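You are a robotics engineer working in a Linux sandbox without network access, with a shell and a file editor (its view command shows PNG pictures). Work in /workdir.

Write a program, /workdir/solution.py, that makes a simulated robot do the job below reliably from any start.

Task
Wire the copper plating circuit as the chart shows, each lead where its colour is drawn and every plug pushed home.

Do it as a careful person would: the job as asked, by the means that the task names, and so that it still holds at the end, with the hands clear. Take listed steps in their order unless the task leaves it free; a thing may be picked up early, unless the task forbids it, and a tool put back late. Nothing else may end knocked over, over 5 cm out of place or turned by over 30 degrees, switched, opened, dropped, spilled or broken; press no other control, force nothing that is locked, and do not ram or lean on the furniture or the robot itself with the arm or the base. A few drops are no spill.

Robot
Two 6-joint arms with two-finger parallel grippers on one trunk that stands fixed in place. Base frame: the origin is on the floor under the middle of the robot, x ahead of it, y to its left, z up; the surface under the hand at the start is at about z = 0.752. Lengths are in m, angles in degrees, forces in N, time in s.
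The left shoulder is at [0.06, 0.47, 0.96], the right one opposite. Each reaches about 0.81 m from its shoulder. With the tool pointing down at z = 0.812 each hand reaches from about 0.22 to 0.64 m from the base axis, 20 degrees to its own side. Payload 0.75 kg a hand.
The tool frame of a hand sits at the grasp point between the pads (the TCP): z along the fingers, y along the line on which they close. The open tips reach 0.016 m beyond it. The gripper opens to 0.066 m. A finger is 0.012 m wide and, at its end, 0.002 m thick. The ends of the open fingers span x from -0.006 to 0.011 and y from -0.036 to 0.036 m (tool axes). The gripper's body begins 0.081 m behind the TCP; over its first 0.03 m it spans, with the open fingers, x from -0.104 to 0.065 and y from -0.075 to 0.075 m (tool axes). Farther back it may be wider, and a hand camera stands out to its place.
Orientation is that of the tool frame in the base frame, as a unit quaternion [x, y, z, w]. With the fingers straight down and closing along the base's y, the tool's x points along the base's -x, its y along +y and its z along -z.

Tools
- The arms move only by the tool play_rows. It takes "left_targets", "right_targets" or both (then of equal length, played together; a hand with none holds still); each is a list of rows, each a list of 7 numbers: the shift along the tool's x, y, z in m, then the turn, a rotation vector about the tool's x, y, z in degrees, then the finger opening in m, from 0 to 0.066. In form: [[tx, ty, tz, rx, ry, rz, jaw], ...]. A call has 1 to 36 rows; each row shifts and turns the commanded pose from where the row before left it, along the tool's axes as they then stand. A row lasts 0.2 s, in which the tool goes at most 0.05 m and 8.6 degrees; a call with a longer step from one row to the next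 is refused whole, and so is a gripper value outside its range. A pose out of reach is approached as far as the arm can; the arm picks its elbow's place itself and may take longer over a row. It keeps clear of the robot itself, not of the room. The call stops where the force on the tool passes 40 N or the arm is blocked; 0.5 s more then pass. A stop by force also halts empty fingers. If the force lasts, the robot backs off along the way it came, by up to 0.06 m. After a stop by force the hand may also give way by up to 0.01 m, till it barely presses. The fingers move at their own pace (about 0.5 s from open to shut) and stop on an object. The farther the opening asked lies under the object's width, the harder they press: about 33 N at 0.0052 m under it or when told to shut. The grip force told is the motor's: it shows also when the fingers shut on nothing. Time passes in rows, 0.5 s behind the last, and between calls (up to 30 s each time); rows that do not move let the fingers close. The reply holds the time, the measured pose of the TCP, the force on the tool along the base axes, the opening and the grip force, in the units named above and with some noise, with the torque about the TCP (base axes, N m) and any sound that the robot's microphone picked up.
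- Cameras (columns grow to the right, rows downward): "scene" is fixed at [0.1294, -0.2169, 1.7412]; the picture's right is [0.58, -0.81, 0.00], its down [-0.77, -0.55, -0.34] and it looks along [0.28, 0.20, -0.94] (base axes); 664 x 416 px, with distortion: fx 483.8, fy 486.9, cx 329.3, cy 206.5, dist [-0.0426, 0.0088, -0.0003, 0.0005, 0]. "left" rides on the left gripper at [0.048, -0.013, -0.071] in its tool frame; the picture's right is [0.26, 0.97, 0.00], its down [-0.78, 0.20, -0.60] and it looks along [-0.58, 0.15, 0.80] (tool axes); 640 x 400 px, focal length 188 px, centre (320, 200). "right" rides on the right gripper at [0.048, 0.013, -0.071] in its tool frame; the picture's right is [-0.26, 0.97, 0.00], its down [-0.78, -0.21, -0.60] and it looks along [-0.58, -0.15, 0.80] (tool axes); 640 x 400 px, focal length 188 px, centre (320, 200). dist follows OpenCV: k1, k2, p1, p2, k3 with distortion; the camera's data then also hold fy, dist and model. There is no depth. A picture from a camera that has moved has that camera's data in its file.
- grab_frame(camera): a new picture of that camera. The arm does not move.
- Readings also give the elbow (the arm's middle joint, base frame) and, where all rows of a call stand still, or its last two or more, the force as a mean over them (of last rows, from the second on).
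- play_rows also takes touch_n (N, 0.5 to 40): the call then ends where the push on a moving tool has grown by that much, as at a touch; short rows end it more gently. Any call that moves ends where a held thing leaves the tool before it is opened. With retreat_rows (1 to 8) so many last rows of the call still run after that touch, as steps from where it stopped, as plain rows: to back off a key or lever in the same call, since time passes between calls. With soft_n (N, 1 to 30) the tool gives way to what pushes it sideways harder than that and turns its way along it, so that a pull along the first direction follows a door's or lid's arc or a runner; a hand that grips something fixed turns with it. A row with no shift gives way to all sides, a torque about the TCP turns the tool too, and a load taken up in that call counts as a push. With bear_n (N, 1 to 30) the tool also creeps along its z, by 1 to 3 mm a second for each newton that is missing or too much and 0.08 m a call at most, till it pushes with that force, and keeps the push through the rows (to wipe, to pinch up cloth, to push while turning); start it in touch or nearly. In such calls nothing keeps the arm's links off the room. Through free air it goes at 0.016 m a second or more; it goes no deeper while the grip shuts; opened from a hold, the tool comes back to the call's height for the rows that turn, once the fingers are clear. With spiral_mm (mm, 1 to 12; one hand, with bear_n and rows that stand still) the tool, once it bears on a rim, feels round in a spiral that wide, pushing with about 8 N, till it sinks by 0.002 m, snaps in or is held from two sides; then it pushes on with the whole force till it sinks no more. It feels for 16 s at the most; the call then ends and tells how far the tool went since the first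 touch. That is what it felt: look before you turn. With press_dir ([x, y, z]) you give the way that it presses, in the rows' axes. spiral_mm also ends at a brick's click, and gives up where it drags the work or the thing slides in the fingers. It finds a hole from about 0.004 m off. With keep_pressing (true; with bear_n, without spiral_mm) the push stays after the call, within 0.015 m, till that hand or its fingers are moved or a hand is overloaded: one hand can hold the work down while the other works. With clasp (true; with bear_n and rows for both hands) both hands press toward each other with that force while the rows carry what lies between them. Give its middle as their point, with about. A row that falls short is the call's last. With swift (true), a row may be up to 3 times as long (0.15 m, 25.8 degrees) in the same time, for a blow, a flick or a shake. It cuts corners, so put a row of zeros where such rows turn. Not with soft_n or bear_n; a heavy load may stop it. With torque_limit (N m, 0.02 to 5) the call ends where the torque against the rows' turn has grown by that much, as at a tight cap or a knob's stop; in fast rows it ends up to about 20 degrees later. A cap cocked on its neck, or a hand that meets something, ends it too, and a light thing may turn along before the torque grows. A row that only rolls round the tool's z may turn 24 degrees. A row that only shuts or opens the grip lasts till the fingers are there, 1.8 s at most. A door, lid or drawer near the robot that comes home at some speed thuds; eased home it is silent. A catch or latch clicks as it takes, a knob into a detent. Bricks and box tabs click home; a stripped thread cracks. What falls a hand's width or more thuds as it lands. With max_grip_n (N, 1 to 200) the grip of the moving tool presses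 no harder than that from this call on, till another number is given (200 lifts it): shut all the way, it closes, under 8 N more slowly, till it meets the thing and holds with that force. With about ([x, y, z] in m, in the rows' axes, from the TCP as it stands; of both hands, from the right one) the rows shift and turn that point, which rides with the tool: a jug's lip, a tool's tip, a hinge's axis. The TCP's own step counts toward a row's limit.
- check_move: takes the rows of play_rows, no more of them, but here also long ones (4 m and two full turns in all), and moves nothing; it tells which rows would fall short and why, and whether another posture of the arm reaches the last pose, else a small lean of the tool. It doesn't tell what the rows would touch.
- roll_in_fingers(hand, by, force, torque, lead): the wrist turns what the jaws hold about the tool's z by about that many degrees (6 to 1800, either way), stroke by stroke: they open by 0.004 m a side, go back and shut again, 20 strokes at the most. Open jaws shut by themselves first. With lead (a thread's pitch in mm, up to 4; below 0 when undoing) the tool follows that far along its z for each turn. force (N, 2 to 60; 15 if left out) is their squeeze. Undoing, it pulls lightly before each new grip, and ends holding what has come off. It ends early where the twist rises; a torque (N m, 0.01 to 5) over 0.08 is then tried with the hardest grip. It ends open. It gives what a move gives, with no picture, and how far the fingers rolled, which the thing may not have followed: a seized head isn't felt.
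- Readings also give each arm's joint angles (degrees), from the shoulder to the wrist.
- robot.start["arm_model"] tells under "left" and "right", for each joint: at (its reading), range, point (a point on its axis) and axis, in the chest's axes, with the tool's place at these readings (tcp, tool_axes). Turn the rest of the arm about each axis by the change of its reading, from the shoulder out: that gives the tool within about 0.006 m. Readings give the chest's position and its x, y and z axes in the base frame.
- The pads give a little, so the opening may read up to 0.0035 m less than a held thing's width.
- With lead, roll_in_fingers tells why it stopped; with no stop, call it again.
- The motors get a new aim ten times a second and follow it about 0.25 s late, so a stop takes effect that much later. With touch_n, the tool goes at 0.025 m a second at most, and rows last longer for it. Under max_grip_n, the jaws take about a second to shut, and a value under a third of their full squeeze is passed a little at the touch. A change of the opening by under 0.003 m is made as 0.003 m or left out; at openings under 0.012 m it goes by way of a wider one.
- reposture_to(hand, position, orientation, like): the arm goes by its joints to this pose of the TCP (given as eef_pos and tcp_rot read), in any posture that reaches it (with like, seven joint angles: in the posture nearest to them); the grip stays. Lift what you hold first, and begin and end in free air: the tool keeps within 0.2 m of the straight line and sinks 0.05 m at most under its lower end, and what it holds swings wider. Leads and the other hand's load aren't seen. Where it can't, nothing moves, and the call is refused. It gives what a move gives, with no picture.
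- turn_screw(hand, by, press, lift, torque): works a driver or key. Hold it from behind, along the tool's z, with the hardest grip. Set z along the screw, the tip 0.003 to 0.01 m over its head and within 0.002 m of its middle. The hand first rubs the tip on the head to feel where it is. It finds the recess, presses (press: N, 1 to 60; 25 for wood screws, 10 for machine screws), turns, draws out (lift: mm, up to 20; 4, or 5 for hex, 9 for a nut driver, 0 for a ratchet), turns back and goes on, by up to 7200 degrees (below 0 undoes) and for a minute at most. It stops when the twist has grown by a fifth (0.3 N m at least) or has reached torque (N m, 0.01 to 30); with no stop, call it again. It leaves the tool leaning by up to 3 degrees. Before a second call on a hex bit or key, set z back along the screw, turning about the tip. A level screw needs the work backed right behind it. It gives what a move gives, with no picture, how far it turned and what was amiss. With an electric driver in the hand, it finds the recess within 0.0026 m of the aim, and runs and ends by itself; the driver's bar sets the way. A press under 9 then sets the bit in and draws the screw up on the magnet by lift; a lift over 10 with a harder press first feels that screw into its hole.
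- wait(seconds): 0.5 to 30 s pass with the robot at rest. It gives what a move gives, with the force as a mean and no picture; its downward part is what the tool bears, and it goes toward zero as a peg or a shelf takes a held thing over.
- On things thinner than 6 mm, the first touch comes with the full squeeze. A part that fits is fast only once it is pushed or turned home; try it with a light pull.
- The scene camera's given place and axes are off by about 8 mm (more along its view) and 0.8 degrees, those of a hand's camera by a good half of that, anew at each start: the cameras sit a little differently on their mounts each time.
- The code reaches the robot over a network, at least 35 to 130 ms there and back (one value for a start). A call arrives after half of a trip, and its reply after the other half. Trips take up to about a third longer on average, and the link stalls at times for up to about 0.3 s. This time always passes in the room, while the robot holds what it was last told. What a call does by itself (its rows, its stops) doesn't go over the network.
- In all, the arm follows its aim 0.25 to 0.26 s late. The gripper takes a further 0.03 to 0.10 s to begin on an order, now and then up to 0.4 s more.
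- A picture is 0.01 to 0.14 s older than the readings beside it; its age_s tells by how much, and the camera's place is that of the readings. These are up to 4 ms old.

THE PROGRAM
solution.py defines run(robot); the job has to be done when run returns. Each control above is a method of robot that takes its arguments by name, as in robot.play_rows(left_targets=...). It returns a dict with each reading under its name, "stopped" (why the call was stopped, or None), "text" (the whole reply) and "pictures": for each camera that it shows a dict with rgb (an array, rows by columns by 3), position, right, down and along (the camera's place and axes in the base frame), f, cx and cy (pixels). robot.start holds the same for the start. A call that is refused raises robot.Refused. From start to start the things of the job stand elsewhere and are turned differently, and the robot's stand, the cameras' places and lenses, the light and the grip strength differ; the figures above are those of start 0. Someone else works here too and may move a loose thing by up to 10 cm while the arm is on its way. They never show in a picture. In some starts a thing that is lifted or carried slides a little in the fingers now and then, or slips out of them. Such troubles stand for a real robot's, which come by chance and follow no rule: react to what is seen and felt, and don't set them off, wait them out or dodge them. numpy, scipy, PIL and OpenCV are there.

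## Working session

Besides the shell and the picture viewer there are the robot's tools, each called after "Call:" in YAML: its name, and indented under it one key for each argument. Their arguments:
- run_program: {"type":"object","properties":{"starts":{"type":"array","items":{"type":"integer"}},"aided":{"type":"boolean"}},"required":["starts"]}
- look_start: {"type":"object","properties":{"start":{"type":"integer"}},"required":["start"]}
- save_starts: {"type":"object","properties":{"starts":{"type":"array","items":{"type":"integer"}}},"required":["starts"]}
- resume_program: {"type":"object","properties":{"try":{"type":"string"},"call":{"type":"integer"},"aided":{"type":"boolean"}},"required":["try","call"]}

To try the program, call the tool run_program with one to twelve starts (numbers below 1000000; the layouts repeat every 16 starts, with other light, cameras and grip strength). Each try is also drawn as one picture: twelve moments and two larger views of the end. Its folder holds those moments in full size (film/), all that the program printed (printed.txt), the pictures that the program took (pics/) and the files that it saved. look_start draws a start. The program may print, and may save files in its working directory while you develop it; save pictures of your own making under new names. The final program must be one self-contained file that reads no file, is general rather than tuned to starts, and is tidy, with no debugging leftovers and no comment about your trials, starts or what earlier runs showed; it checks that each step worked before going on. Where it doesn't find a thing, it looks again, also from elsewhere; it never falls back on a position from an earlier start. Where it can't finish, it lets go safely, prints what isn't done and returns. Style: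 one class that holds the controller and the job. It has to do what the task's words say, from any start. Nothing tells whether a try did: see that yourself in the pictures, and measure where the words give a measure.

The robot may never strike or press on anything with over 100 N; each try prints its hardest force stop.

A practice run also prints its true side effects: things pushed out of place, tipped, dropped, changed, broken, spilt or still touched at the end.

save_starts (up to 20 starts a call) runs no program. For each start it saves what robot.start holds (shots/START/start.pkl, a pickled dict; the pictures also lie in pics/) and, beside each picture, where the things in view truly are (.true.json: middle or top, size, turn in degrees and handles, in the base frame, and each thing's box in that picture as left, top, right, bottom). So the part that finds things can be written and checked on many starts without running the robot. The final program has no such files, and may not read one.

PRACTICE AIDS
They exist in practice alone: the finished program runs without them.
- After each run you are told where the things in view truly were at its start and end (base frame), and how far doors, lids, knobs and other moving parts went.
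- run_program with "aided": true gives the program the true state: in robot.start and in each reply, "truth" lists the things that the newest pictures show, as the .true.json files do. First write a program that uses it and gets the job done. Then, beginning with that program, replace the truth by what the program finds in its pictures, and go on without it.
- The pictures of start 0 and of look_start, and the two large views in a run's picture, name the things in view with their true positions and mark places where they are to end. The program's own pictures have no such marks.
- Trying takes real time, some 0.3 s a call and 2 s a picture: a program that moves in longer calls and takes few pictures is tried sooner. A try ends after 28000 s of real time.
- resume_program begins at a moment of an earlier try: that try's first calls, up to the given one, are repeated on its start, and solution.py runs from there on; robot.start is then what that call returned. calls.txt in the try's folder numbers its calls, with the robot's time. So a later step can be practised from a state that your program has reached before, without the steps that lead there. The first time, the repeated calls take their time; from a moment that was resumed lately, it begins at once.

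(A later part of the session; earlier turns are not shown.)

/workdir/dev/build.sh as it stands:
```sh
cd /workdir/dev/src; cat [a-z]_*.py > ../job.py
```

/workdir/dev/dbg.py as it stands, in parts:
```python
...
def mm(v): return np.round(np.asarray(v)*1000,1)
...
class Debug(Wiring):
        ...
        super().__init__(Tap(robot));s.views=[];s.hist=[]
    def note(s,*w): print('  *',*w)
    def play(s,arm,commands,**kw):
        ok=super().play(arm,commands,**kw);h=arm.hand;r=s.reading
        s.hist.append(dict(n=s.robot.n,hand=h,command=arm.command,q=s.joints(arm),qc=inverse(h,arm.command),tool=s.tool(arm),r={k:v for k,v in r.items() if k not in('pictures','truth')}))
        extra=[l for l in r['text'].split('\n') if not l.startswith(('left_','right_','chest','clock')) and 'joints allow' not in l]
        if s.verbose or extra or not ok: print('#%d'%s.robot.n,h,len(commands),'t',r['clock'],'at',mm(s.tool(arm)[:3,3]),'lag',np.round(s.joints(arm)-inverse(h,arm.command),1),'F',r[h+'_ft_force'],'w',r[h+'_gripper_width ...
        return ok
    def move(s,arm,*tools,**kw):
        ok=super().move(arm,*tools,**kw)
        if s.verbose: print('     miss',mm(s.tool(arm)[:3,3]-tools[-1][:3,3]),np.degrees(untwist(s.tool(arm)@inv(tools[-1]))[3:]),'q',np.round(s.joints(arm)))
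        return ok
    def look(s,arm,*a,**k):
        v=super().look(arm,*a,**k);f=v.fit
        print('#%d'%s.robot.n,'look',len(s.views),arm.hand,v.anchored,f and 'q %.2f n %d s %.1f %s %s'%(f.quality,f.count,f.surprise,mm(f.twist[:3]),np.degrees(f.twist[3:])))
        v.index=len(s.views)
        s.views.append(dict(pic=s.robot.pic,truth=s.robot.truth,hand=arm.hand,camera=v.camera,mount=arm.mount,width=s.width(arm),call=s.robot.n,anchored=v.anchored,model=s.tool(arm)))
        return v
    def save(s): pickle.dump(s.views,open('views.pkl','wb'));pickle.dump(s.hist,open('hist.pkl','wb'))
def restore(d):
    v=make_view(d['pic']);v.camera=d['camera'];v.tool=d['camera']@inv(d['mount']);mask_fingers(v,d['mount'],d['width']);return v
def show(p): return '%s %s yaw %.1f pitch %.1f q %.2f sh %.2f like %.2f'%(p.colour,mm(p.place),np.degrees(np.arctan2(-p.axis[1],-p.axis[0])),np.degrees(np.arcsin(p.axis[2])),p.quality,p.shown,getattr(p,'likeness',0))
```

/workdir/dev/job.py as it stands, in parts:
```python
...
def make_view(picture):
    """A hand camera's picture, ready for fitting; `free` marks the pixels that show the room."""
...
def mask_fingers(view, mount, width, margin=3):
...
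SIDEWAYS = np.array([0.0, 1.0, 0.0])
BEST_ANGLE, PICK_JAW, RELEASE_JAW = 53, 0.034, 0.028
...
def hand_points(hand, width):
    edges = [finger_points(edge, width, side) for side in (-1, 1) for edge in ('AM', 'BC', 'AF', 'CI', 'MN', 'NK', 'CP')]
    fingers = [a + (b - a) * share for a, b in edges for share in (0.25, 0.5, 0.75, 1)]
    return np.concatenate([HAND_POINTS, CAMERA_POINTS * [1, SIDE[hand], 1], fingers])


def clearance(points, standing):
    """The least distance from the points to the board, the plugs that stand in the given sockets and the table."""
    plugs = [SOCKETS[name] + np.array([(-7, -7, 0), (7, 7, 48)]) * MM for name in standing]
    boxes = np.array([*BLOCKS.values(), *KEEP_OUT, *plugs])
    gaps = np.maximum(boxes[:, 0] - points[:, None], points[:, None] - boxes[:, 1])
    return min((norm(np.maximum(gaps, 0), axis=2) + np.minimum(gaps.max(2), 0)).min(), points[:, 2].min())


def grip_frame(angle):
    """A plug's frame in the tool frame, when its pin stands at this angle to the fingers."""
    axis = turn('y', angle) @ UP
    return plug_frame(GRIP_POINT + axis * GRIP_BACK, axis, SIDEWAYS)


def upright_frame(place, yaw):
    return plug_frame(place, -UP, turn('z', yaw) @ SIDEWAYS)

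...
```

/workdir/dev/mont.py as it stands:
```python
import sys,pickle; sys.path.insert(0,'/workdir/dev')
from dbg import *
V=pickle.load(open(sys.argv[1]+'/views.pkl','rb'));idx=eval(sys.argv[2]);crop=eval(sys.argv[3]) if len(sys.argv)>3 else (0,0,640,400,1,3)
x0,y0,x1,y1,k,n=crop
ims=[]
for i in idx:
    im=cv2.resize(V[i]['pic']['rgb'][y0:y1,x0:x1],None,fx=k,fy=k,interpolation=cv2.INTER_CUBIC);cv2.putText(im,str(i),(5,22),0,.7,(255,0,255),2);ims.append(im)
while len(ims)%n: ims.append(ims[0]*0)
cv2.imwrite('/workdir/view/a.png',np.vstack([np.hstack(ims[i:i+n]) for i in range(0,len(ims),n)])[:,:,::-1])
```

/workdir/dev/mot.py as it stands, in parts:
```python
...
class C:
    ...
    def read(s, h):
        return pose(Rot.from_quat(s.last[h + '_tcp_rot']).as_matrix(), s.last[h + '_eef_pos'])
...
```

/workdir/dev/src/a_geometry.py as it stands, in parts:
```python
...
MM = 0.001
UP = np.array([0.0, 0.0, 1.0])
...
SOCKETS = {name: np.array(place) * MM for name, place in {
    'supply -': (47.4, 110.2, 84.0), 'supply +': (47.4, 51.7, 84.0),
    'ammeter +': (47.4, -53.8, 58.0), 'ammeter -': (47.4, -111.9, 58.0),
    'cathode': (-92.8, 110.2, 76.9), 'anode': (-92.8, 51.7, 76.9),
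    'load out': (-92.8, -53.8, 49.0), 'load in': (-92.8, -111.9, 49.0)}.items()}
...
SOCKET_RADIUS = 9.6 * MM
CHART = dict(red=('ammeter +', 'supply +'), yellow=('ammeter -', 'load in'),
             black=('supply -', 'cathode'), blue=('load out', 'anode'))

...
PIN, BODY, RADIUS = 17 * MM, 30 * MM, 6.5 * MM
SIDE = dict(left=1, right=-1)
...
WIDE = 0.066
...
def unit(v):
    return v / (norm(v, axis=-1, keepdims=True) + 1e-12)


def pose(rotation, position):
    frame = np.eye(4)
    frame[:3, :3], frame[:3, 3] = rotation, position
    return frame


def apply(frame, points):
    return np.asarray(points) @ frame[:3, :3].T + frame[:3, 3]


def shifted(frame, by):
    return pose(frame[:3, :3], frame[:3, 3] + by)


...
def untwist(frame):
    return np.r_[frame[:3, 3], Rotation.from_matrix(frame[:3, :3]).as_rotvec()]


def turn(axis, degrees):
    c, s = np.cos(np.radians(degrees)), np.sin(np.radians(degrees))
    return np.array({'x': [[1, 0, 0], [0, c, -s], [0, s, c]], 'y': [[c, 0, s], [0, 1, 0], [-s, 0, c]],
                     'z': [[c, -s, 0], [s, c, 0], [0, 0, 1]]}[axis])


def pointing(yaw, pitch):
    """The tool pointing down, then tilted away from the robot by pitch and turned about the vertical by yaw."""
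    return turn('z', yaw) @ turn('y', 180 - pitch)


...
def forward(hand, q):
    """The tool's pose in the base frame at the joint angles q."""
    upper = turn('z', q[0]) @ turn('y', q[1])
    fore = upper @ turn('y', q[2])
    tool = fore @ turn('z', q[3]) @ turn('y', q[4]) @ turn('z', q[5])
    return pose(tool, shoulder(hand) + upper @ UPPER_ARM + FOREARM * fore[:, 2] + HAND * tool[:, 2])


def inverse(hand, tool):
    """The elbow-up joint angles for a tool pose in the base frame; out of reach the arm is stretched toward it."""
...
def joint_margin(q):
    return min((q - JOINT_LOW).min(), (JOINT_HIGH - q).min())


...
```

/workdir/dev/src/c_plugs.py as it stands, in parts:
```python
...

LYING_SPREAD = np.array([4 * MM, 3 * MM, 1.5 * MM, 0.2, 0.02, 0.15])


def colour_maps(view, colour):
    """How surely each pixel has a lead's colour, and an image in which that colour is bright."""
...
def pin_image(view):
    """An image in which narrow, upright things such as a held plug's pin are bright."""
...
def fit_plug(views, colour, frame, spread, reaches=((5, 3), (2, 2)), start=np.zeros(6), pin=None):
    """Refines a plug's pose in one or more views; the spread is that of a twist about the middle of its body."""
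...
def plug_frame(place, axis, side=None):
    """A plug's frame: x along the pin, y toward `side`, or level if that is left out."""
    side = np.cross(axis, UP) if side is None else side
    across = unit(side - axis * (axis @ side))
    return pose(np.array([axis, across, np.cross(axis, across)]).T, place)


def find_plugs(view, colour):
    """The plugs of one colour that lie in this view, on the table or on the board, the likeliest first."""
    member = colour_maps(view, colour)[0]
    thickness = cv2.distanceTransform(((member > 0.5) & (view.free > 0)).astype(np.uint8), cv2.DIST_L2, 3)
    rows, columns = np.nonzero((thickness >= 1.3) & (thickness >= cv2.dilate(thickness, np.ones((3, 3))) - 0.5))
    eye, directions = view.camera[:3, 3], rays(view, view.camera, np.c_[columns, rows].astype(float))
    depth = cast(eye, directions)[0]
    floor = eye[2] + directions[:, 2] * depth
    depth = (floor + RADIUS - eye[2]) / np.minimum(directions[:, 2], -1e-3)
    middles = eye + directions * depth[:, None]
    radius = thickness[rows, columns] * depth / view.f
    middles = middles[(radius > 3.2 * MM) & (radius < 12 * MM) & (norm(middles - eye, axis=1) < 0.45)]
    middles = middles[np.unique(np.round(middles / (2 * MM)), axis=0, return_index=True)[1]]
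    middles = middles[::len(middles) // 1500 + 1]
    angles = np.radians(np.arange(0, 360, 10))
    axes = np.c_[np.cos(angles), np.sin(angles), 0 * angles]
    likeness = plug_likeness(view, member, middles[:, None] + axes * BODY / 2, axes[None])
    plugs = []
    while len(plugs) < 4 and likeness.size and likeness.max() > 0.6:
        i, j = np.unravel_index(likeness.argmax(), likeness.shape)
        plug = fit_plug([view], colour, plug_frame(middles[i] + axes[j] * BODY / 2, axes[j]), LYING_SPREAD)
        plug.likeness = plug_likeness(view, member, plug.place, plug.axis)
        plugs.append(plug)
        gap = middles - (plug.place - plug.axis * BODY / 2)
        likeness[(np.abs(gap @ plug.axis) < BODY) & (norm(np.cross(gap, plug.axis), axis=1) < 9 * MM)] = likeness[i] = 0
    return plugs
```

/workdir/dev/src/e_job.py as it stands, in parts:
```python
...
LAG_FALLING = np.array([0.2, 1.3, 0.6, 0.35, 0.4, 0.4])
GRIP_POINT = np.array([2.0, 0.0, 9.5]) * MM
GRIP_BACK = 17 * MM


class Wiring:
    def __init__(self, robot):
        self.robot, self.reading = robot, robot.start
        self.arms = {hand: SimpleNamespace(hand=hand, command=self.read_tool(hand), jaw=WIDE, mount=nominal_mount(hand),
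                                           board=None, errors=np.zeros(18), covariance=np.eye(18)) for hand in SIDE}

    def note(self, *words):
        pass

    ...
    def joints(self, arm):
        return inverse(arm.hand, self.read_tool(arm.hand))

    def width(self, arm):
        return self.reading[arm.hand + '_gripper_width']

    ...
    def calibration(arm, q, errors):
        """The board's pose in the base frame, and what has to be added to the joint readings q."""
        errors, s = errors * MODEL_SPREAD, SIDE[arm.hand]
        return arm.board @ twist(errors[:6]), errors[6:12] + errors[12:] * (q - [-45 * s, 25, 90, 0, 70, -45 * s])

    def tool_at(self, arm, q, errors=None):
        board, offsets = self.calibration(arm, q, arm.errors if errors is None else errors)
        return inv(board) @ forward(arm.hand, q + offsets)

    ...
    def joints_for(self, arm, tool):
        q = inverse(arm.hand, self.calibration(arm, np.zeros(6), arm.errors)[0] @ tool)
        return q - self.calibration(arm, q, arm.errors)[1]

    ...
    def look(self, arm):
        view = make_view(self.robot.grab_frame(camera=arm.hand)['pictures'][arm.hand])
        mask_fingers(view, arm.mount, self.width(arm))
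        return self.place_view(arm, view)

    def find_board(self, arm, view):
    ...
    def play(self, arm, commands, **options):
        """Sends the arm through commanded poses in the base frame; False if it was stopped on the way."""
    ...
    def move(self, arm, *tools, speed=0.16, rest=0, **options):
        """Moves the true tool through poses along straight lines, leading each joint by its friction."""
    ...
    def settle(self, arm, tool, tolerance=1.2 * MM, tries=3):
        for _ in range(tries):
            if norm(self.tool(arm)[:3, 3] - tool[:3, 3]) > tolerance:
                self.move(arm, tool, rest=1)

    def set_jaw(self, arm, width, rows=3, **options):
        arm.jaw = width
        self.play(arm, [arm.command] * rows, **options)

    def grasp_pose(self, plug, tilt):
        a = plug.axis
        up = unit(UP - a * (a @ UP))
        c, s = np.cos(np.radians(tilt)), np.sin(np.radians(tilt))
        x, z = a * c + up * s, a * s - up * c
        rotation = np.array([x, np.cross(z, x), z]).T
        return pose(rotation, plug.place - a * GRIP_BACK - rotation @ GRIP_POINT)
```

```bash
cd /workdir; python3 - <<'E'
import pickle
d=pickle.load(open('shots/0/start.pkl','rb'))
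m=d['arm_model']['left']
print(m.keys() if hasattr(m,'keys') else type(m))
for j in m['joints']: print(j)
print(d.keys())
E
grep -n "push\|truth" runs/008_start5/printed.txt | tail -8; tail -25 runs/008_start5/printed.txt | cut -c1-200
```

```text
dict_keys(['at', 'range', 'point', 'axis', 'slides', 'tcp', 'tool_axes'])
146:      truth [([0.468, 0.052, 0.846], 8, 0.817)]
147:push tip [ 2.6 -1.1 -6.3] lag [ 0.3 -3.6 -1.3  0.7  1.3  1.1] F [-3.4, 5.4, 22.2] T [0.1, 0.05, -0.08] 
148:push tip [ 2.7 -1.2 -6.6] lag [ 0.3 -3.9 -1.3  0.8  1.2  1.2] F [-2.7, 4.5, 24.6] T [0.1, -0.05, -0.06] 
151:      truth [([0.468, 0.052, 0.845], 8, 0.816)]
152:push tip [ 2.9 -1.2 -6.9] lag [ 0.4 -4.1 -1.4  1.   1.3  1.1] F [-2.4, 4.8, 26.9] T [0.11, -0.02, -0.07] 
153:push tip [ 2.9 -1.2 -7.1] lag [ 0.4 -4.4 -1.5  1.   1.5  1.2] F [-2.6, 5.9, 26.9] T [0.14, -0.03, -0.1] 
156:      truth [([0.468, 0.052, 0.845], 7, 0.816)]
157:push tip [ 2.9 -1.4 -7.3] lag [ 0.4 -4.6 -1.7  1.1  1.5  1.3] F [-3.1, 6.5, 29.5] T [0.17, -0.03, -0.08] 
push tip [ 2.6 -1.1 -6.3] lag [ 0.3 -3.6 -1.3  0.7  1.3  1.1] F [-3.4, 5.4, 22.2] T [0.1, 0.05, -0.08] 
push tip [ 2.7 -1.2 -6.6] lag [ 0.3 -3.9 -1.3  0.8  1.2  1.2] F [-2.7, 4.5, 24.6] T [0.1, -0.05, -0.06] 
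#121 look 27 left True q 0.40 n 260 s 0.1 [ 0.  -0.2 -0.1] [-0.1  0.  -0. ]
held [16.7  0.3 16.8] [60.9  1.4] 0.45 tip-socket [ 2.3 -0.8 -6.3] axis [  1.8  -0.5 -57.3]
      truth [([0.468, 0.052, 0.845], 8, 0.816)]
push tip [ 2.9 -1.2 -6.9] lag [ 0.4 -4.1 -1.4  1.   1.3  1.1] F [-2.4, 4.8, 26.9] T [0.11, -0.02, -0.07] 
push tip [ 2.9 -1.2 -7.1] lag [ 0.4 -4.4 -1.5  1.   1.5  1.2] F [-2.6, 5.9, 26.9] T [0.14, -0.03, -0.1] 
#124 look 28 left True q 0.41 n 259 s 0.1 [-0.  -0.2 -0.3] [-0.  0. -0.]
held [16.7  0.3 16.7] [61.   1.5] 0.46 tip-socket [ 2.2 -0.8 -6.8] axis [  2.3  -0.8 -57.2]
      truth [([0.468, 0.052, 0.845], 7, 0.816)]
push tip [ 2.9 -1.4 -7.3] lag [ 0.4 -4.6 -1.7  1.1  1.5  1.3] F [-3.1, 6.5, 29.5] T [0.17, -0.03, -0.08] 
#126 left 2 t 120.5 at [ 41.3  52.2 116.4] lag [ 0.3 -1.2 -0.7  0.6  0.7  0.6] F [-1.4, 4.1, 12.6] w 0.0122 31.2   
     miss [-0.4 -0.2 -0.1] [-0.  0. -0.] q [ -60.   40.   94.   91.   48. -127.]
#127 look 29 left True q 0.40 n 262 s 0.1 [ 0.3 -0.3  0.1] [-0.1  0.   0. ]
held [16.7  0.3 16.8] [61.   1.5] 0.44 tip-socket [ 2.3 -0.8 -7.2] axis [  2.5  -1.1 -57.2]
#128 left 4 t 123.3 at [ 41.2  52.  116.4] lag [ 0.3 -1.1 -0.8  0.5  0.7  0.9] F [0.3, 0.8, -0.2] w 0.0361 0.0   
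#129 look 30 left True q 0.39 n 260 s 0.3 [ 0.4 -0.3  0.2] [-0.1  0.1 -0.1]
#130 left 3 t 124.8 at [  2.9  58.8 137.8] lag [ 0.   1.8 -0.2  0.5  0.1 -0.4] F [2.7, -5.3, -3.9] w 0.0361 0.0   
     miss [-2.6  2.8 -6.4] [1.  0.2 0.2] q [ -64.   34.  100.   88.   51. -126.]
#131 look 31 left True q 0.44 n 303 s 0.2 [ 0.6 -0.3 -0. ] [-0.  0.  0.]
#132 left 16 t 129.0 at [-32.3 120.1 221.3] lag [-0.3  1.3  0.   0.3 -0.3 -0.6] F [5.3, -5.3, 0.4] w 0.0361 0.0   
     miss [-2.3  0.1  1.3] [-0.2  0.  -0. ] q [-49.  21.  81.   7.  73. -51.]
#133 look 32 left True q 0.58 n 482 s 0.1 [-0.1  0.3 -0. ] [ 0.1 -0.  -0. ]
#134 left 9 t 131.8 at [-102.4  359.6  282. ] lag [-0.1  0.6 -0.1 -0.4 -0.4 -0.1] F [4.7, -3.6, 0.5] w 0.0361 0.0   
     miss [-2.4 -0.4  2. ] [-0.8 -0.1 -0.1] q [-22. -14. 113.  -2.  82. -22.]Traceback (most recent call last):
  File "<stdin>", line 5, in <module>
KeyError: 'joints'
```

```bash
cd /workdir; python3 dev/mont.py runs/008_start5 "[2,3,5,6,7,8,29,32,33]" "(0,0,640,400,1,3)"
```

```text
Traceback (most recent call last):
  File "/workdir/dev/mont.py", line 7, in <module>
    im=cv2.resize(V[i]['pic']['rgb'][y0:y1,x0:x1],None,fx=k,fy=k,interpolation=cv2.INTER_CUBIC);cv2.putText(im,str(i),(5,22),0,.7,(255,0,255),2);ims.append(im)
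                  ~^^^
IndexError: list index out of range
```

View /workdir/view/a.png

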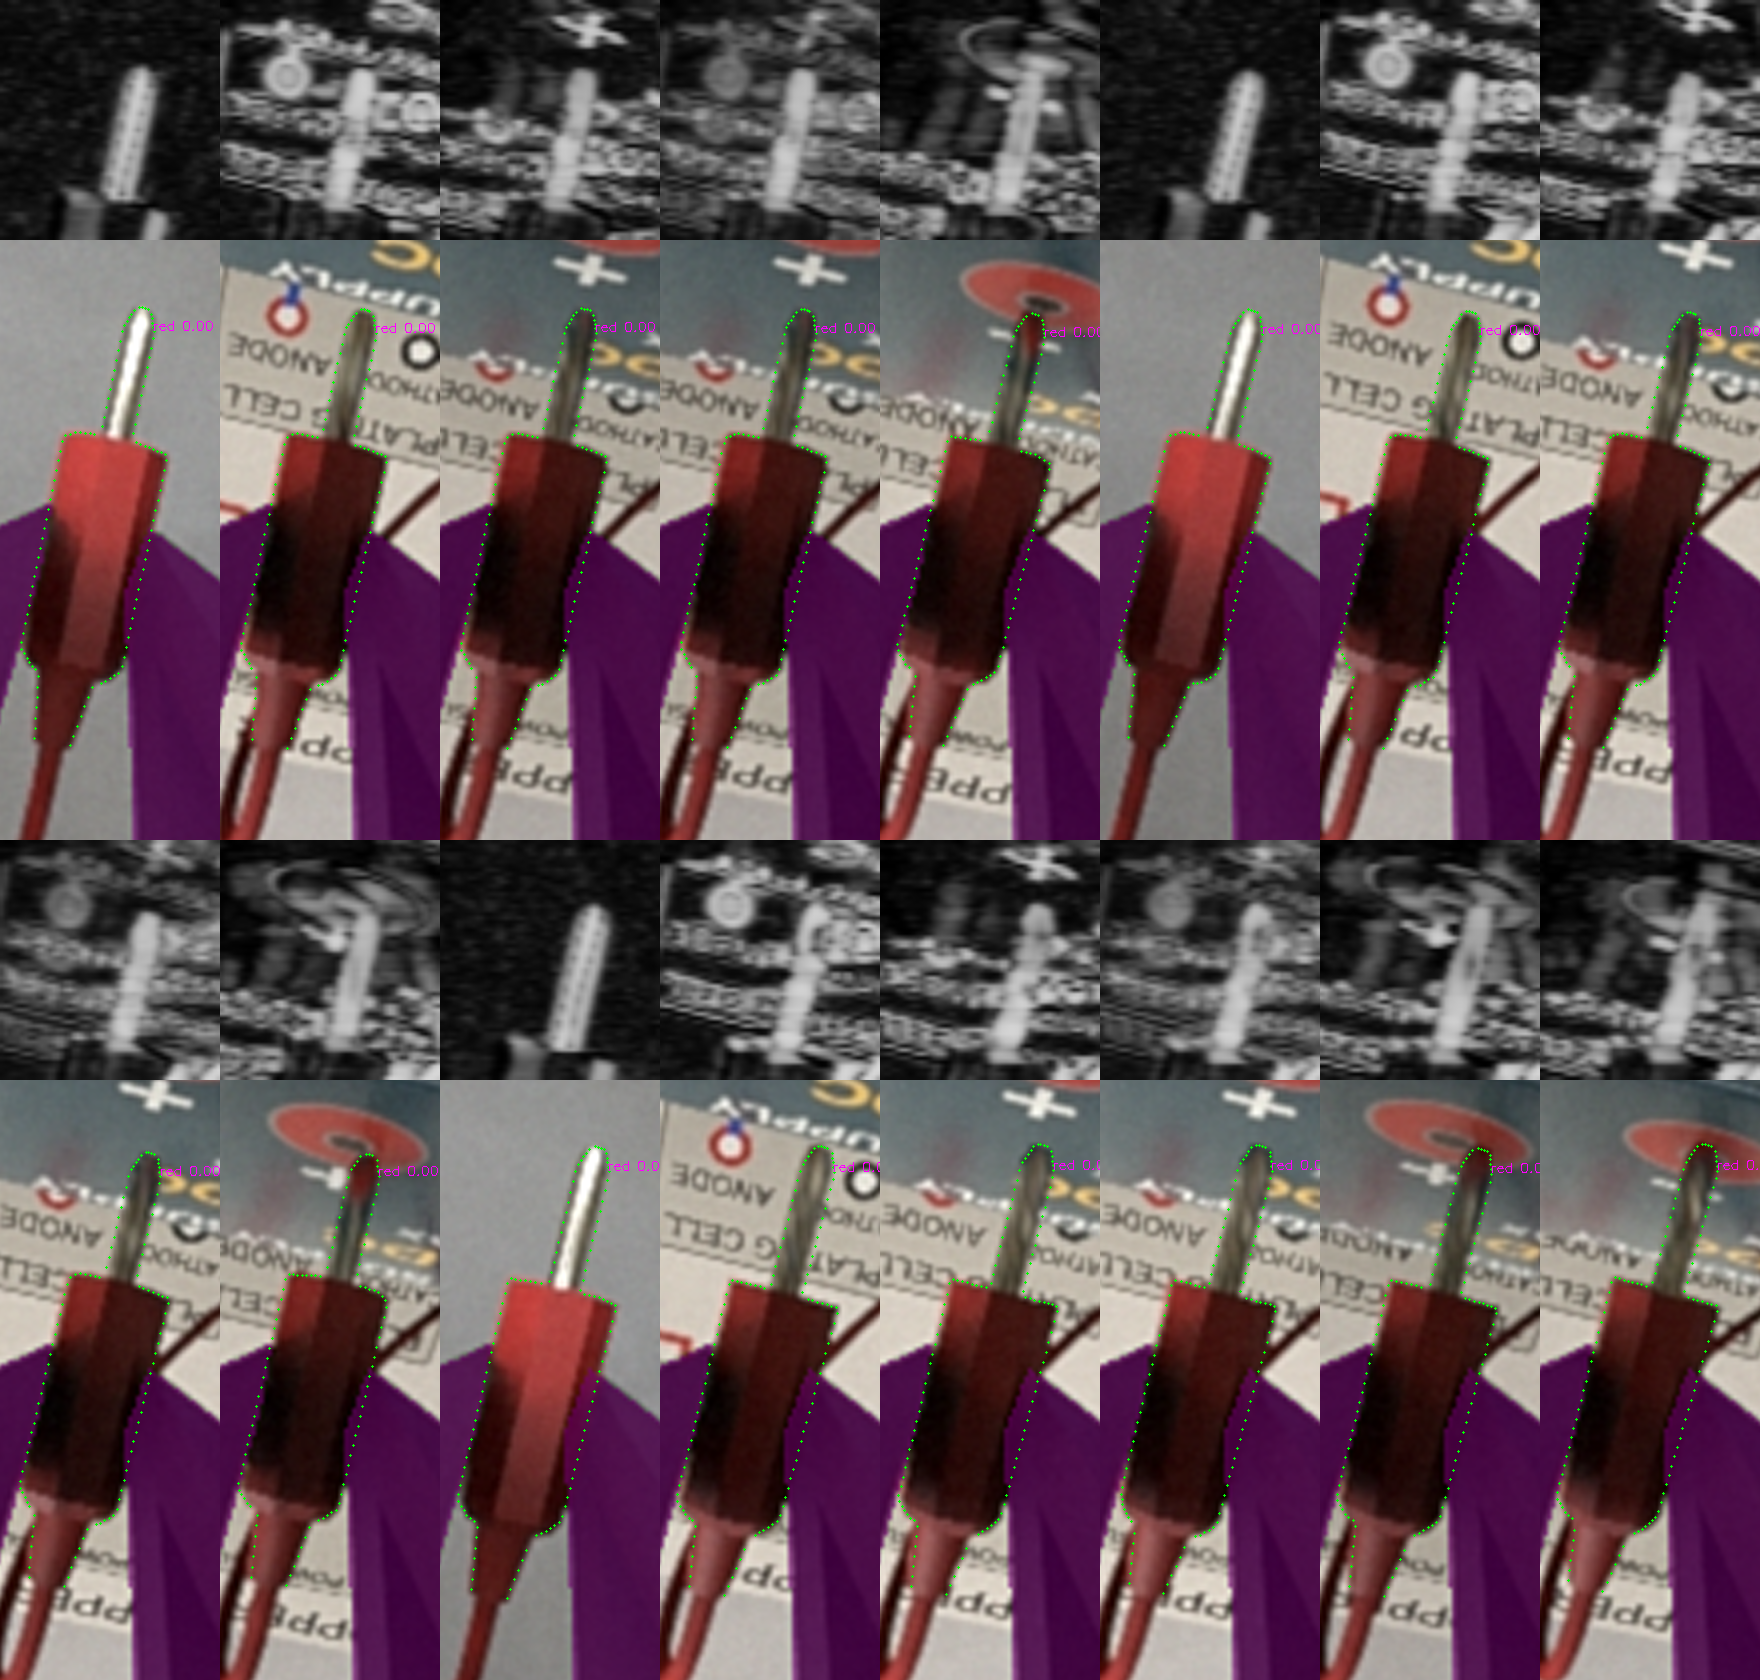

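```bash
cd /workdir; python3 - <<'E'
import pickle
d=pickle.load(open('shots/0/start.pkl','rb'))
print(d['arm_model']['left']['range'])
E
python3 dev/mont.py runs/008_start5 "[2,3,5,7,31,32]" "(0,0,640,400,1,3)"
```

```text
[[-175.0, 175.0], [-104.0, 70.0], [0.0, 0.0], [2.0, 178.0], [-175.0, 175.0], [-105.0, 126.0], [-175.0, 175.0]]
```

View /workdir/view/a.png

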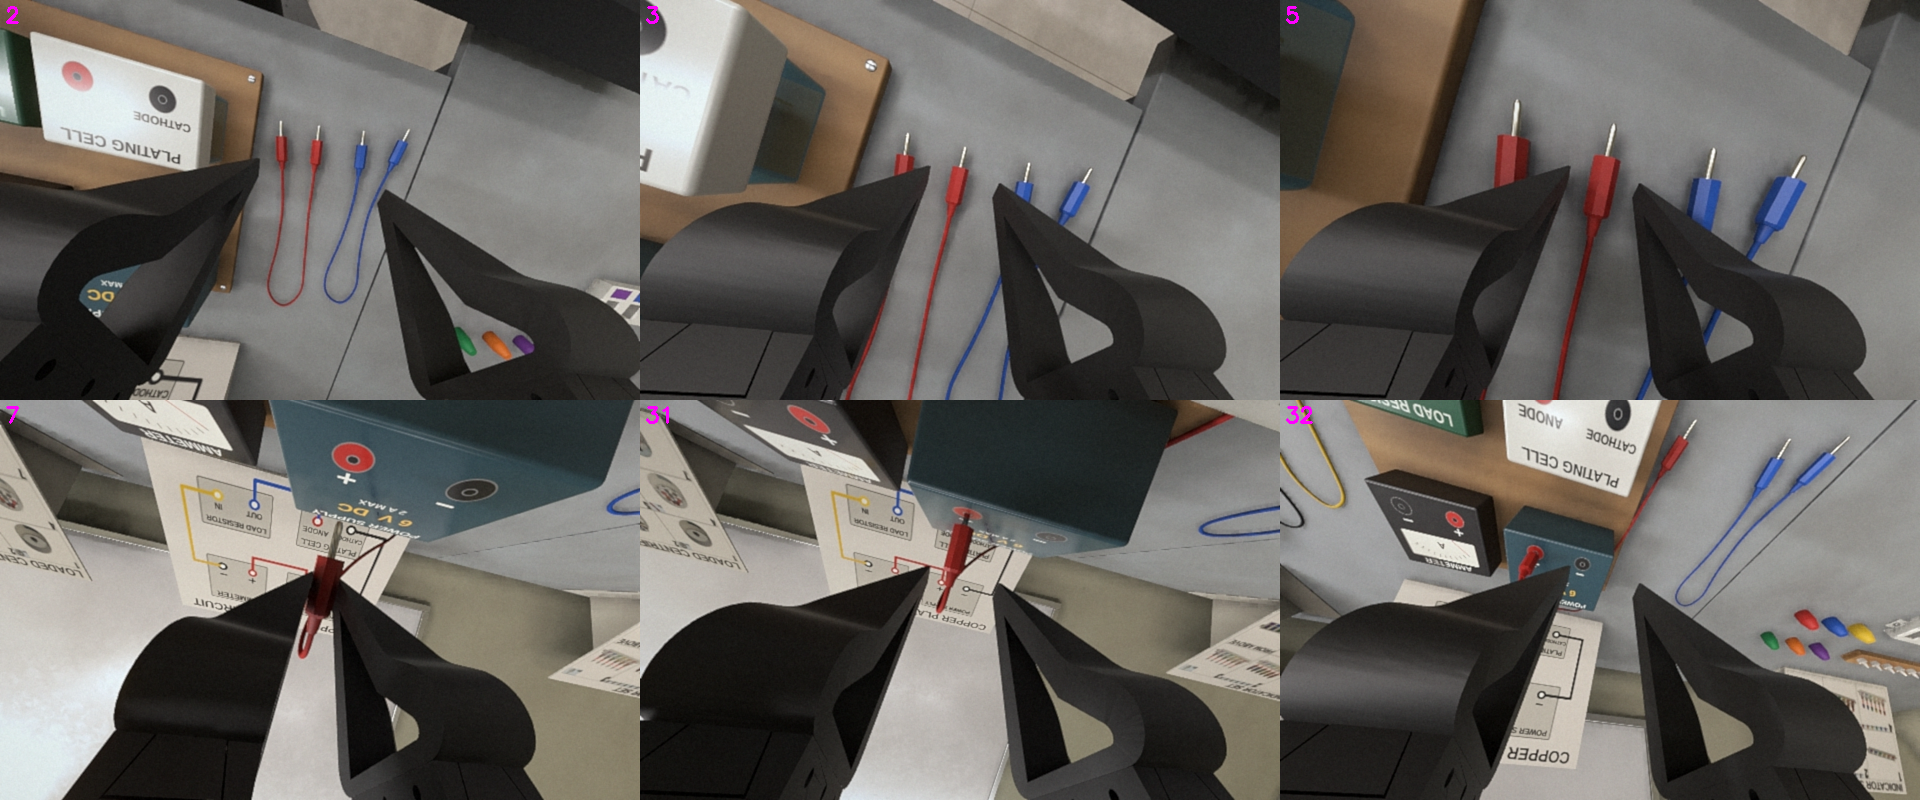

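```bash
cd /workdir; python3 - <<'E'
import pickle,numpy as np
for r in ('006','007','008'):
  V=pickle.load(open(f'runs/{r}_start5/views.pkl','rb'))
  for i,d in enumerate(V):
    o=[(np.round((np.array(t['centre'])-[.4185,0,.74])*1000).tolist(),t['yaw']+90) for t in (d['truth'] or []) if t['name']=='red banana plug' and t['centre'][2]<.76]
    if o: print(r,i,o)
E
```

```text
006 0 [([-83.0, 242.0, 7.0], 7.0), ([-77.0, 200.0, 7.0], 12.0)]
006 1 [([-83.0, 242.0, 7.0], 7.0), ([-77.0, 200.0, 7.0], 12.0)]
006 2 [([-83.0, 242.0, 7.0], 7.0), ([-77.0, 200.0, 7.0], 12.0)]
006 3 [([-83.0, 242.0, 7.0], 7.0), ([-77.0, 200.0, 7.0], 12.0)]
006 4 [([-83.0, 242.0, 7.0], 7.0), ([-77.0, 200.0, 7.0], 12.0)]
006 5 [([-83.0, 242.0, 7.0], 7.0), ([-77.0, 200.0, 7.0], 12.0)]
006 6 [([-77.0, 200.0, 7.0], 12.0)]
006 7 [([-79.0, 184.0, 7.0], 168.0)]
006 8 [([-79.0, 184.0, 7.0], 168.0)]
006 9 [([-79.0, 184.0, 7.0], 168.0)]
006 10 [([-79.0, 184.0, 7.0], 168.0)]
006 11 [([-79.0, 184.0, 7.0], 168.0)]
006 12 [([-79.0, 184.0, 7.0], 168.0)]
006 13 [([-79.0, 184.0, 7.0], 168.0)]
006 14 [([-79.0, 184.0, 7.0], 168.0)]
006 15 [([-79.0, 184.0, 7.0], 168.0)]
006 16 [([-79.0, 184.0, 7.0], 168.0)]
006 17 [([-79.0, 184.0, 7.0], 168.0)]
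006 18 [([-79.0, 184.0, 7.0], 168.0)]
006 19 [([-79.0, 184.0, 7.0], 168.0)]
006 20 [([-79.0, 184.0, 7.0], 168.0)]
006 21 [([-79.0, 184.0, 7.0], 168.0)]
007 0 [([-83.0, 242.0, 7.0], 7.0), ([-77.0, 200.0, 7.0], 12.0)]
007 1 [([-83.0, 242.0, 7.0], 7.0), ([-77.0, 200.0, 7.0], 12.0)]
007 2 [([-83.0, 242.0, 7.0], 7.0), ([-77.0, 200.0, 7.0], 12.0)]
007 3 [([-83.0, 242.0, 7.0], 7.0), ([-77.0, 200.0, 7.0], 12.0)]
007 4 [([-83.0, 242.0, 7.0], 7.0), ([-77.0, 200.0, 7.0], 12.0)]
007 5 [([-83.0, 242.0, 7.0], 7.0), ([-77.0, 200.0, 7.0], 12.0)]
007 6 [([-77.0, 200.0, 7.0], 12.0)]
007 7 [([-79.0, 184.0, 7.0], 169.0)]
007 8 [([-79.0, 184.0, 7.0], 169.0)]
007 9 [([-79.0, 184.0, 7.0], 168.0)]
007 10 [([-79.0, 184.0, 7.0], 168.0)]
007 11 [([-79.0, 184.0, 7.0], 168.0)]
007 12 [([-79.0, 184.0, 7.0], 168.0)]
007 13 [([-79.0, 184.0, 7.0], 168.0)]
007 14 [([-79.0, 184.0, 7.0], 168.0)]
007 15 [([-79.0, 184.0, 7.0], 168.0)]
007 16 [([-79.0, 184.0, 7.0], 168.0)]
007 17 [([-79.0, 184.0, 7.0], 168.0)]
007 18 [([-79.0, 184.0, 7.0], 168.0)]
007 19 [([-79.0, 184.0, 7.0], 168.0)]
007 20 [([-79.0, 184.0, 7.0], 168.0)]
007 21 [([-79.0, 184.0, 7.0], 168.0)]
007 22 [([-79.0, 184.0, 7.0], 168.0)]
007 23 [([-79.0, 184.0, 7.0], 168.0)]
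007 24 [([-79.0, 184.0, 7.0], 168.0)]
007 25 [([-79.0, 184.0, 7.0], 168.0)]
007 26 [([-79.0, 184.0, 7.0], 168.0)]
007 27 [([-79.0, 184.0, 7.0], 168.0)]
007 28 [([-79.0, 184.0, 7.0], 168.0)]
008 0 [([-83.0, 242.0, 7.0], 7.0), ([-77.0, 200.0, 7.0], 12.0)]
008 1 [([-83.0, 242.0, 7.0], 7.0), ([-77.0, 200.0, 7.0], 12.0)]
008 2 [([-83.0, 242.0, 7.0], 7.0), ([-77.0, 200.0, 7.0], 12.0)]
008 3 [([-83.0, 242.0, 7.0], 7.0), ([-77.0, 200.0, 7.0], 12.0)]
008 4 [([-83.0, 242.0, 7.0], 7.0), ([-77.0, 200.0, 7.0], 12.0)]
008 5 [([-83.0, 242.0, 7.0], 7.0), ([-77.0, 200.0, 7.0], 12.0)]
008 6 [([-77.0, 200.0, 7.0], 12.0)]
008 7 [([-80.0, 184.0, 7.0], 167.0)]
008 8 [([-80.0, 184.0, 7.0], 167.0)]
008 9 [([-79.0, 184.0, 7.0], 167.0)]
008 10 [([-79.0, 184.0, 7.0], 167.0)]
008 11 [([-79.0, 184.0, 7.0], 167.0)]
008 12 [([-79.0, 184.0, 7.0], 167.0)]
008 13 [([-79.0, 184.0, 7.0], 167.0)]
008 14 [([-79.0, 184.0, 7.0], 167.0)]
008 15 [([-79.0, 184.0, 7.0], 167.0)]
008 16 [([-79.0, 184.0, 7.0], 167.0)]
008 17 [([-79.0, 184.0, 7.0], 167.0)]
008 18 [([-79.0, 184.0, 7.0], 167.0)]
008 19 [([-79.0, 184.0, 7.0], 167.0)]
008 20 [([-79.0, 185.0, 7.0], 167.0)]
008 21 [([-79.0, 185.0, 7.0], 167.0)]
008 22 [([-79.0, 185.0, 7.0], 167.0)]
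008 23 [([-79.0, 185.0, 7.0], 167.0)]
008 24 [([-79.0, 185.0, 7.0], 167.0)]
008 25 [([-79.0, 185.0, 7.0], 167.0)]
008 26 [([-79.0, 185.0, 7.0], 167.0)]
008 27 [([-79.0, 185.0, 7.0], 167.0)]
008 28 [([-79.0, 185.0, 7.0], 167.0)]
008 29 [([-79.0, 185.0, 7.0], 167.0)]
008 30 [([-79.0, 185.0, 7.0], 167.0)]
008 31 [([-79.0, 185.0, 7.0], 167.0)]
008 32 [([-79.0, 185.0, 7.0], 167.0)]
```

```bash
cd /workdir/dev/src; python3 - <<'E'
s=open('a_geometry.py').read()
s=s.replace("""CHART = dict(red=('ammeter +', 'supply +'), yellow=('ammeter -', 'load in'),
             black=('supply -', 'cathode'), blue=('load out', 'anode'))""","""# Each lead's sockets in the order in which they are wired, the one that is harder to reach first.
CHART = dict(red=('ammeter +', 'supply +'), blue=('load out', 'anode'),
             yellow=('ammeter -', 'load in'), black=('supply -', 'cathode'))""")
open('a_geometry.py','w').write(s)

s=open('c_plugs.py').read()
s=s.replace("""def find_plugs(view, colour):""","""def fit_held(views, colour, frame, spread):
    \"\"\"A held plug's pose in the tool frame, from views whose camera poses are given in that frame.\"\"\"
    pin = np.median([pin_image(view) for view in views], 0).astype(np.float32)
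    return max((fit_plug(views, colour, frame @ pose(turn('x', roll), np.zeros(3)), spread, pin=pin)
                for roll in (0, 15, 30, 45)), key=lambda plug: plug.quality)


def fit_standing(view, colour, socket):
    \"\"\"The plug that stands in a socket; its gap is how far its body is above the socket.\"\"\"
    plug = max((fit_plug([view], colour, plug_frame(socket + gap * MM * UP, -UP, turn('z', roll)[1]), STANDING_SPREAD)
                for gap in (0, 4, 8, 12) for roll in (0, 30)), key=lambda plug: plug.quality)
    plug.gap = plug.place[2] - socket[2]
    return plug


def find_plugs(view, colour):""")
s=s.replace("""0.2, 0.02, 0.15])
""","""0.2, 0.02, 0.15])
HELD_SPREAD = np.array([3 * MM, 1 * MM, 3 * MM, 0.15, 0.12, 0.03])
STANDING_SPREAD = np.array([2.5 * MM, 1 * MM, 1 * MM, 0.2, 0.03, 0.03])
""",1)
open('c_plugs.py','w').write(s)

s=open('e_job.py').read()
s=s.replace("""GRIP_POINT = np.array([2.0, 0.0, 9.5]) * MM
GRIP_BACK = 17 * MM
""","""# Degrees by which each joint gives per newton metre.
COMPLIANCE = np.array([0.2, 0.25, 0.2, 0.55, 0.33, 0.6])
TRAVEL_HEIGHT = 0.2
""")
s=s.replace("""errors=np.zeros(18), covariance=np.eye(18)) for hand in SIDE}
""","""errors=np.zeros(18), covariance=np.eye(18), held=None)
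                     for hand in SIDE}
        self.standing, self.home, self.lying = {}, set(), []
""")
s=s[:s.index("    def grasp_pose")]
s+='''    def travel(self, arm, goal, height=TRAVEL_HEIGHT):
        """Swings the arm by its joints to a pose, climbing steeply to a safe height in between."""
        start, first, last = self.tool(arm), self.joints(arm), self.joints_for(arm, goal)
        count = int(np.abs(last - first).max() / 5) + 2
        tools = []
        for share in np.arange(1, count) / count:
            q = first + (last - first) * share
            here = self.tool_at(arm, q)[:3, 3]
            floor = min(height, *(end[2, 3] + 2 * norm(here[:2] - end[:2, 3]) for end in (start, goal)))
            while self.tool_at(arm, q)[2, 3] < floor:
                q[1] -= 0.3
            tools.append(self.tool_at(arm, q))
        return self.move(arm, *tools, goal, rest=1)

    def park(self, arm):
        arm.jaw = WIDE
        goal = pose(pointing(0, 0), [-0.1, 0.36 * SIDE[arm.hand], 0.28])
        if norm(self.tool(arm)[:3, 3] - goal[:3, 3]) > 0.02:
            self.travel(arm, goal)

    def take_turn(self, arm):
        for other in self.arms.values():
            if other is not arm:
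                self.park(other)

    # ---- planning

    def comfort(self, arm, tool, jaw, margin, but=None):
        """How well a pose and the way down to it suit an arm: below zero if they do not."""
        margin = min(joint_margin(self.joints_for(arm, shifted(tool, z * UP))) for z in (0, 0.06)) - margin
        room = clearance(apply(tool, hand_points(arm.hand, jaw)), set(self.standing) - {but}) - 4 * MM
        low, high = sorted((min(margin / 12, 1), min(room / (8 * MM), 1)))
        return low if low < 0 else low + 0.3 * high

    def plan_pick(self, arm, frame):
        """The grip angle nearest to the best one with which the arm can take a lying plug, or None."""
        for angle in range(BEST_ANGLE, 94, 4):
            if self.comfort(arm, frame @ inv(grip_frame(angle)), PICK_JAW, 2) >= 0:
                return angle

    def plan_socket(self, arm, grip, name):
        """The best heading of the hand for a plug that stands in a socket, or None."""
        scores = {yaw: self.comfort(arm, upright_frame(SOCKETS[name], yaw) @ inv(grip), RELEASE_JAW, 7, name)
                  for yaw in range(-55, 56, 5)}
        return max((yaw for yaw in scores if scores[yaw] >= 0), key=lambda yaw: scores[yaw] - abs(yaw) / 200, default=None)

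    # ---- finding and picking up

    def survey(self, arm, colour):
        self.take_turn(arm)
        arm.jaw = WIDE
        self.travel(arm, pose(pointing(0, -20), [-0.02, 0.26 * SIDE[arm.hand], 0.17]))
        view = self.look(arm)
        return [plug for plug in find_plugs(view, colour) if plug.likeness > 0.8 and plug.quality > 0.4]

    def pick_up(self, arm, plug):
        arm.jaw = PICK_JAW
        for height in (0.07, 0.025):
            angle = self.plan_pick(arm, plug_frame(plug.place, plug.axis))
            grasp = plug_frame(plug.place, plug.axis) @ inv(grip_frame(angle))
            self.travel(arm, shifted(grasp, height * UP), 0.12)
            plug = fit_plug([self.look(arm)], plug.colour, plug_frame(plug.place, plug.axis), LYING_SPREAD)
            self.note('hover', angle, plug)
        grasp = plug_frame(plug.place, plug.axis) @ inv(grip_frame(angle))
        self.move(arm, shifted(grasp, 8 * MM * UP), speed=0.06, rest=1)
        self.settle(arm, shifted(grasp, 8 * MM * UP))
        self.move(arm, shifted(grasp, 0.5 * MM * UP), speed=0.04, rest=1)
        grip = inv(self.tool(arm)) @ plug.frame
        self.set_jaw(arm, 0, 4)
        arm.held = SimpleNamespace(colour=plug.colour, frame=plug_frame(grip[:3, 3] * [1, 0, 1], unit(grip[:3, 0] * [1, 0, 1]), SIDEWAYS))
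        self.note('expected', arm.held)
        self.move(arm, shifted(grasp, 0.06 * UP), rest=1)
        self.measure_grip(arm, [self.look(arm)])

    def measure_grip(self, arm, views):
        close = []
        for view in views:
            close.append(SimpleNamespace(**{**vars(view), 'camera': arm.mount, 'free': np.ones_like(view.free)}))
            mask_fingers(close[-1], arm.mount, self.width(arm), margin=0)
        plug = fit_held(close, arm.held.colour, arm.held.frame, HELD_SPREAD)
        arm.held.frame, arm.held.quality = plug_frame(plug.place, plug.axis, SIDEWAYS), plug.quality
        self.note('held', arm.held)

    # ---- plugging in

    def tip(self, arm):
        return apply(self.tool(arm) @ arm.held.frame, [PIN, 0, 0])

    def over(self, arm, tip, yaw):
        """The tool pose that holds the plug upright with its tip at a point."""
        return upright_frame(tip + PIN * UP, yaw) @ inv(arm.held.frame)

    def press(self, arm, socket, depth, force):
        """Pushes the held plug straight down until its tip is that deep in the socket or the hand bears that force."""
        start, point = self.tool(arm), apply(arm.held.frame, [PIN, 0, 0])
        sunk, stalled = 0, 0
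        for _ in range(40):
            q, tool = self.joints(arm), self.tool(arm)
            level = shifted(start, (tool[2, 3] - start[2, 3]) * UP)
            aligned = self.joints_for(arm, level)
            sink = self.joints_for(arm, shifted(level, -MM * UP)) - aligned
            lever = np.array([apply(forward(arm.hand, q + step) - forward(arm.hand, q), point)[2]
                              for step in np.eye(6) * 0.01]) * 100
            bend = -COMPLIANCE * lever / (COMPLIANCE @ lever ** 2) * MM
            command = inverse(arm.hand, arm.command) + sink * sunk + bend * (2.5 - sunk) + 0.5 * (aligned - q)
            self.play(arm, [forward(arm.hand, command)])
            sunk = np.clip((tool[2, 3] - self.tool(arm)[2, 3]) / MM, 0, 4)
            bears = self.reading[arm.hand + '_ft_force'][2]
            self.note('press', self.tip(arm) - socket, np.degrees(untwist(self.tool(arm) @ inv(start))[3:]))
            if socket[2] - self.tip(arm)[2] > depth or (bears > force and sunk < 0.5):
                break
        return socket[2] - self.tip(arm)[2]

    def find_hole(self, arm, socket, yaw):
        """Sets the tip down, each time where the hole is most likely to be, until it sinks in."""
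        spots = np.mgrid[-6:6.1:0.5, -6:6.1:0.5, 0:1].reshape(3, -1).T * MM
        sight = unit(self.tip(arm) - (self.tool(arm) @ arm.mount)[:3, 3])
        along = unit(sight * [1, 1, 0])
        likely = np.exp(-0.5 * ((spots @ along / (1.5 * MM)) ** 2 + (spots @ np.cross(along, UP) / MM) ** 2)) + 0.003
        reach = np.exp(-0.5 * (norm(spots[:, None] - spots, axis=2) / MM) ** 2)
        drift = np.zeros(3)
        for attempt in range(12):
            aim = socket + spots[(reach @ likely).argmax()] - drift
            self.move(arm, self.over(arm, aim + 9 * MM * UP, yaw), speed=0.05)
            self.move(arm, self.over(arm, aim + 2 * MM * UP, yaw), speed=0.03)
            self.note('peck', aim - socket, self.tip(arm) - socket)
            if self.press(arm, socket, 3.5 * MM, 8) > 3 * MM:
                return
            tip = self.tip(arm)
            drift += 0.5 * ((tip - aim) * [1, 1, 0] - drift)
            likely *= 1 - 0.9 * np.exp(-(norm(spots[:, :2] - (tip - socket)[:2], axis=1) / (1.4 * MM)) ** 4)
            self.move(arm, shifted(self.tool(arm), 12 * MM * UP), speed=0.05)
        raise RuntimeError('the pin did not find the hole')

    def plug_in(self, arm, name):
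        socket, yaw = SOCKETS[name], self.plan_socket(arm, arm.held.frame, name)
        self.travel(arm, self.over(arm, socket + 45 * MM * UP, yaw))
        views = [self.look(arm)]
        self.measure_grip(arm, views)
        for height in (26 * MM, 12 * MM):
            self.move(arm, self.over(arm, socket + height * UP, yaw), speed=0.06, rest=1)
            views.append(self.look(arm))
            self.measure_grip(arm, views)
        self.find_hole(arm, socket, yaw)
        self.look(arm)
        self.press(arm, socket, 19 * MM, 27)
        self.look(arm)
        self.standing[name] = arm.held.colour
        self.let_go(arm)
        self.note('standing', fit_standing(self.look(arm), self.standing[name], socket))

    def let_go(self, arm):
        self.move(arm, self.tool(arm), rest=1)
        self.set_jaw(arm, RELEASE_JAW)
        arm.held, tool = None, self.tool(arm)
        self.move(arm, shifted(tool, -0.035 * tool[:3, 2] + 0.01 * UP), speed=0.08, rest=1)
'''
open('e_job.py','w').write(s)
E
cd /workdir; sh dev/build.sh
python3 - <<'E'
s=open('/workdir/dev/dbg.py').read()
s=s.replace("""    def note(s,*w): print('  *',*w)
""","""    def note(s,*w):
        out=[]
        for x in w:
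            if isinstance(x,SimpleNamespace) and hasattr(x,'place'): x=show(x)+(' gap %.1f'%(x.gap*1e3) if hasattr(x,'gap') else '')
            elif isinstance(x,SimpleNamespace):
                a=x.frame[:3,0];x='%s %s ang %.1f lean %.1f q %.2f'%(x.colour,mm(x.frame[:3,3]),np.degrees(np.arctan2(a[0],a[2])),np.degrees(a[1]),getattr(x,'quality',0))
            elif isinstance(x,np.ndarray) and not(w[0]=='press' and x is w[-1]): x=mm(x)
            out.append(x)
        if w[0] in('press','peck'):
            h=s.hist[-1];r=h['r'];out+=['lag',h['q']-h['qc'],'F',r[h['hand']+'_ft_force'],r[h['hand']+'_gripper_width']]
        print('  *',*out)
    def press(s,*a,**k):
        v,s.verbose=s.verbose,False
        try: return super().press(*a,**k)
        finally: s.verbose=v
    def checkpoint(s,name):
        print('CHECKPOINT',name,s.robot.n)
        pickle.dump({k:v for k,v in vars(s).items() if k not in('robot','views','hist','reading')},open('state_%d.pkl'%s.robot.n,'wb'))
""")
s=s.replace("""        v.index=len(s.views)
""","""        v.index=len(s.views)
        if s.robot.truth:
            B=s.calibration(arm,np.zeros(6),arm.errors)[0][:3,3];B=np.array([.4185 if B[0]<.443 else .4685,round(B[1]/.05)*.05,.74])
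            near=[t for t in s.robot.truth if 'plug' in t['name'] and norm(np.array(t['centre'])-B-v.tool[:3,3])<.09]
            print('       truth',' | '.join('%s %s yaw %d tilt %d'%(t['name'][:3],mm(np.array(t['centre'])-B),t['yaw']+90,t['tilt']) for t in near),'; tool pitch %.1f'%np.degrees(np.arccos(-v.tool[2,2])),
               ('held centre %s'%mm(apply(v.tool@arm.held.frame,[-.0115,0,0])) if arm.held else ''))
""")
s=s.replace("v.index=len","v.index=len").replace("anchored=v.anchored,","anchored=v.anchored,held=arm.held and dict(vars(arm.held)),standing=dict(s.standing),")
open('/workdir/dev/dbg.py','w').write(s)
E
cat > solution.py <<'E'
import sys
sys.path.insert(0, '/workdir/dev')
from dbg import *
def run(robot):
    c = Debug(robot)
    try: go(c, robot)
    finally: c.save()
def go(c, robot):
    L, R = c.arms['left'], c.arms['right']
    for a in (L, R): c.find_board(a, make_view(robot.start['pictures'][a.hand]))
    for colour in CHART:
        arm = L if colour in ('red', 'blue') else R
        for name in CHART[colour]:
            c.checkpoint(name)
            plugs = c.survey(arm, colour)
            for p in plugs: c.note('seen', p)
            c.pick_up(arm, min(plugs, key=lambda p: abs(p.place[1])))
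            c.plug_in(arm, name)
        if colour == 'red': break
    c.park(L); robot.grab_frame(camera='scene')
E
```

```text
(no output)
```

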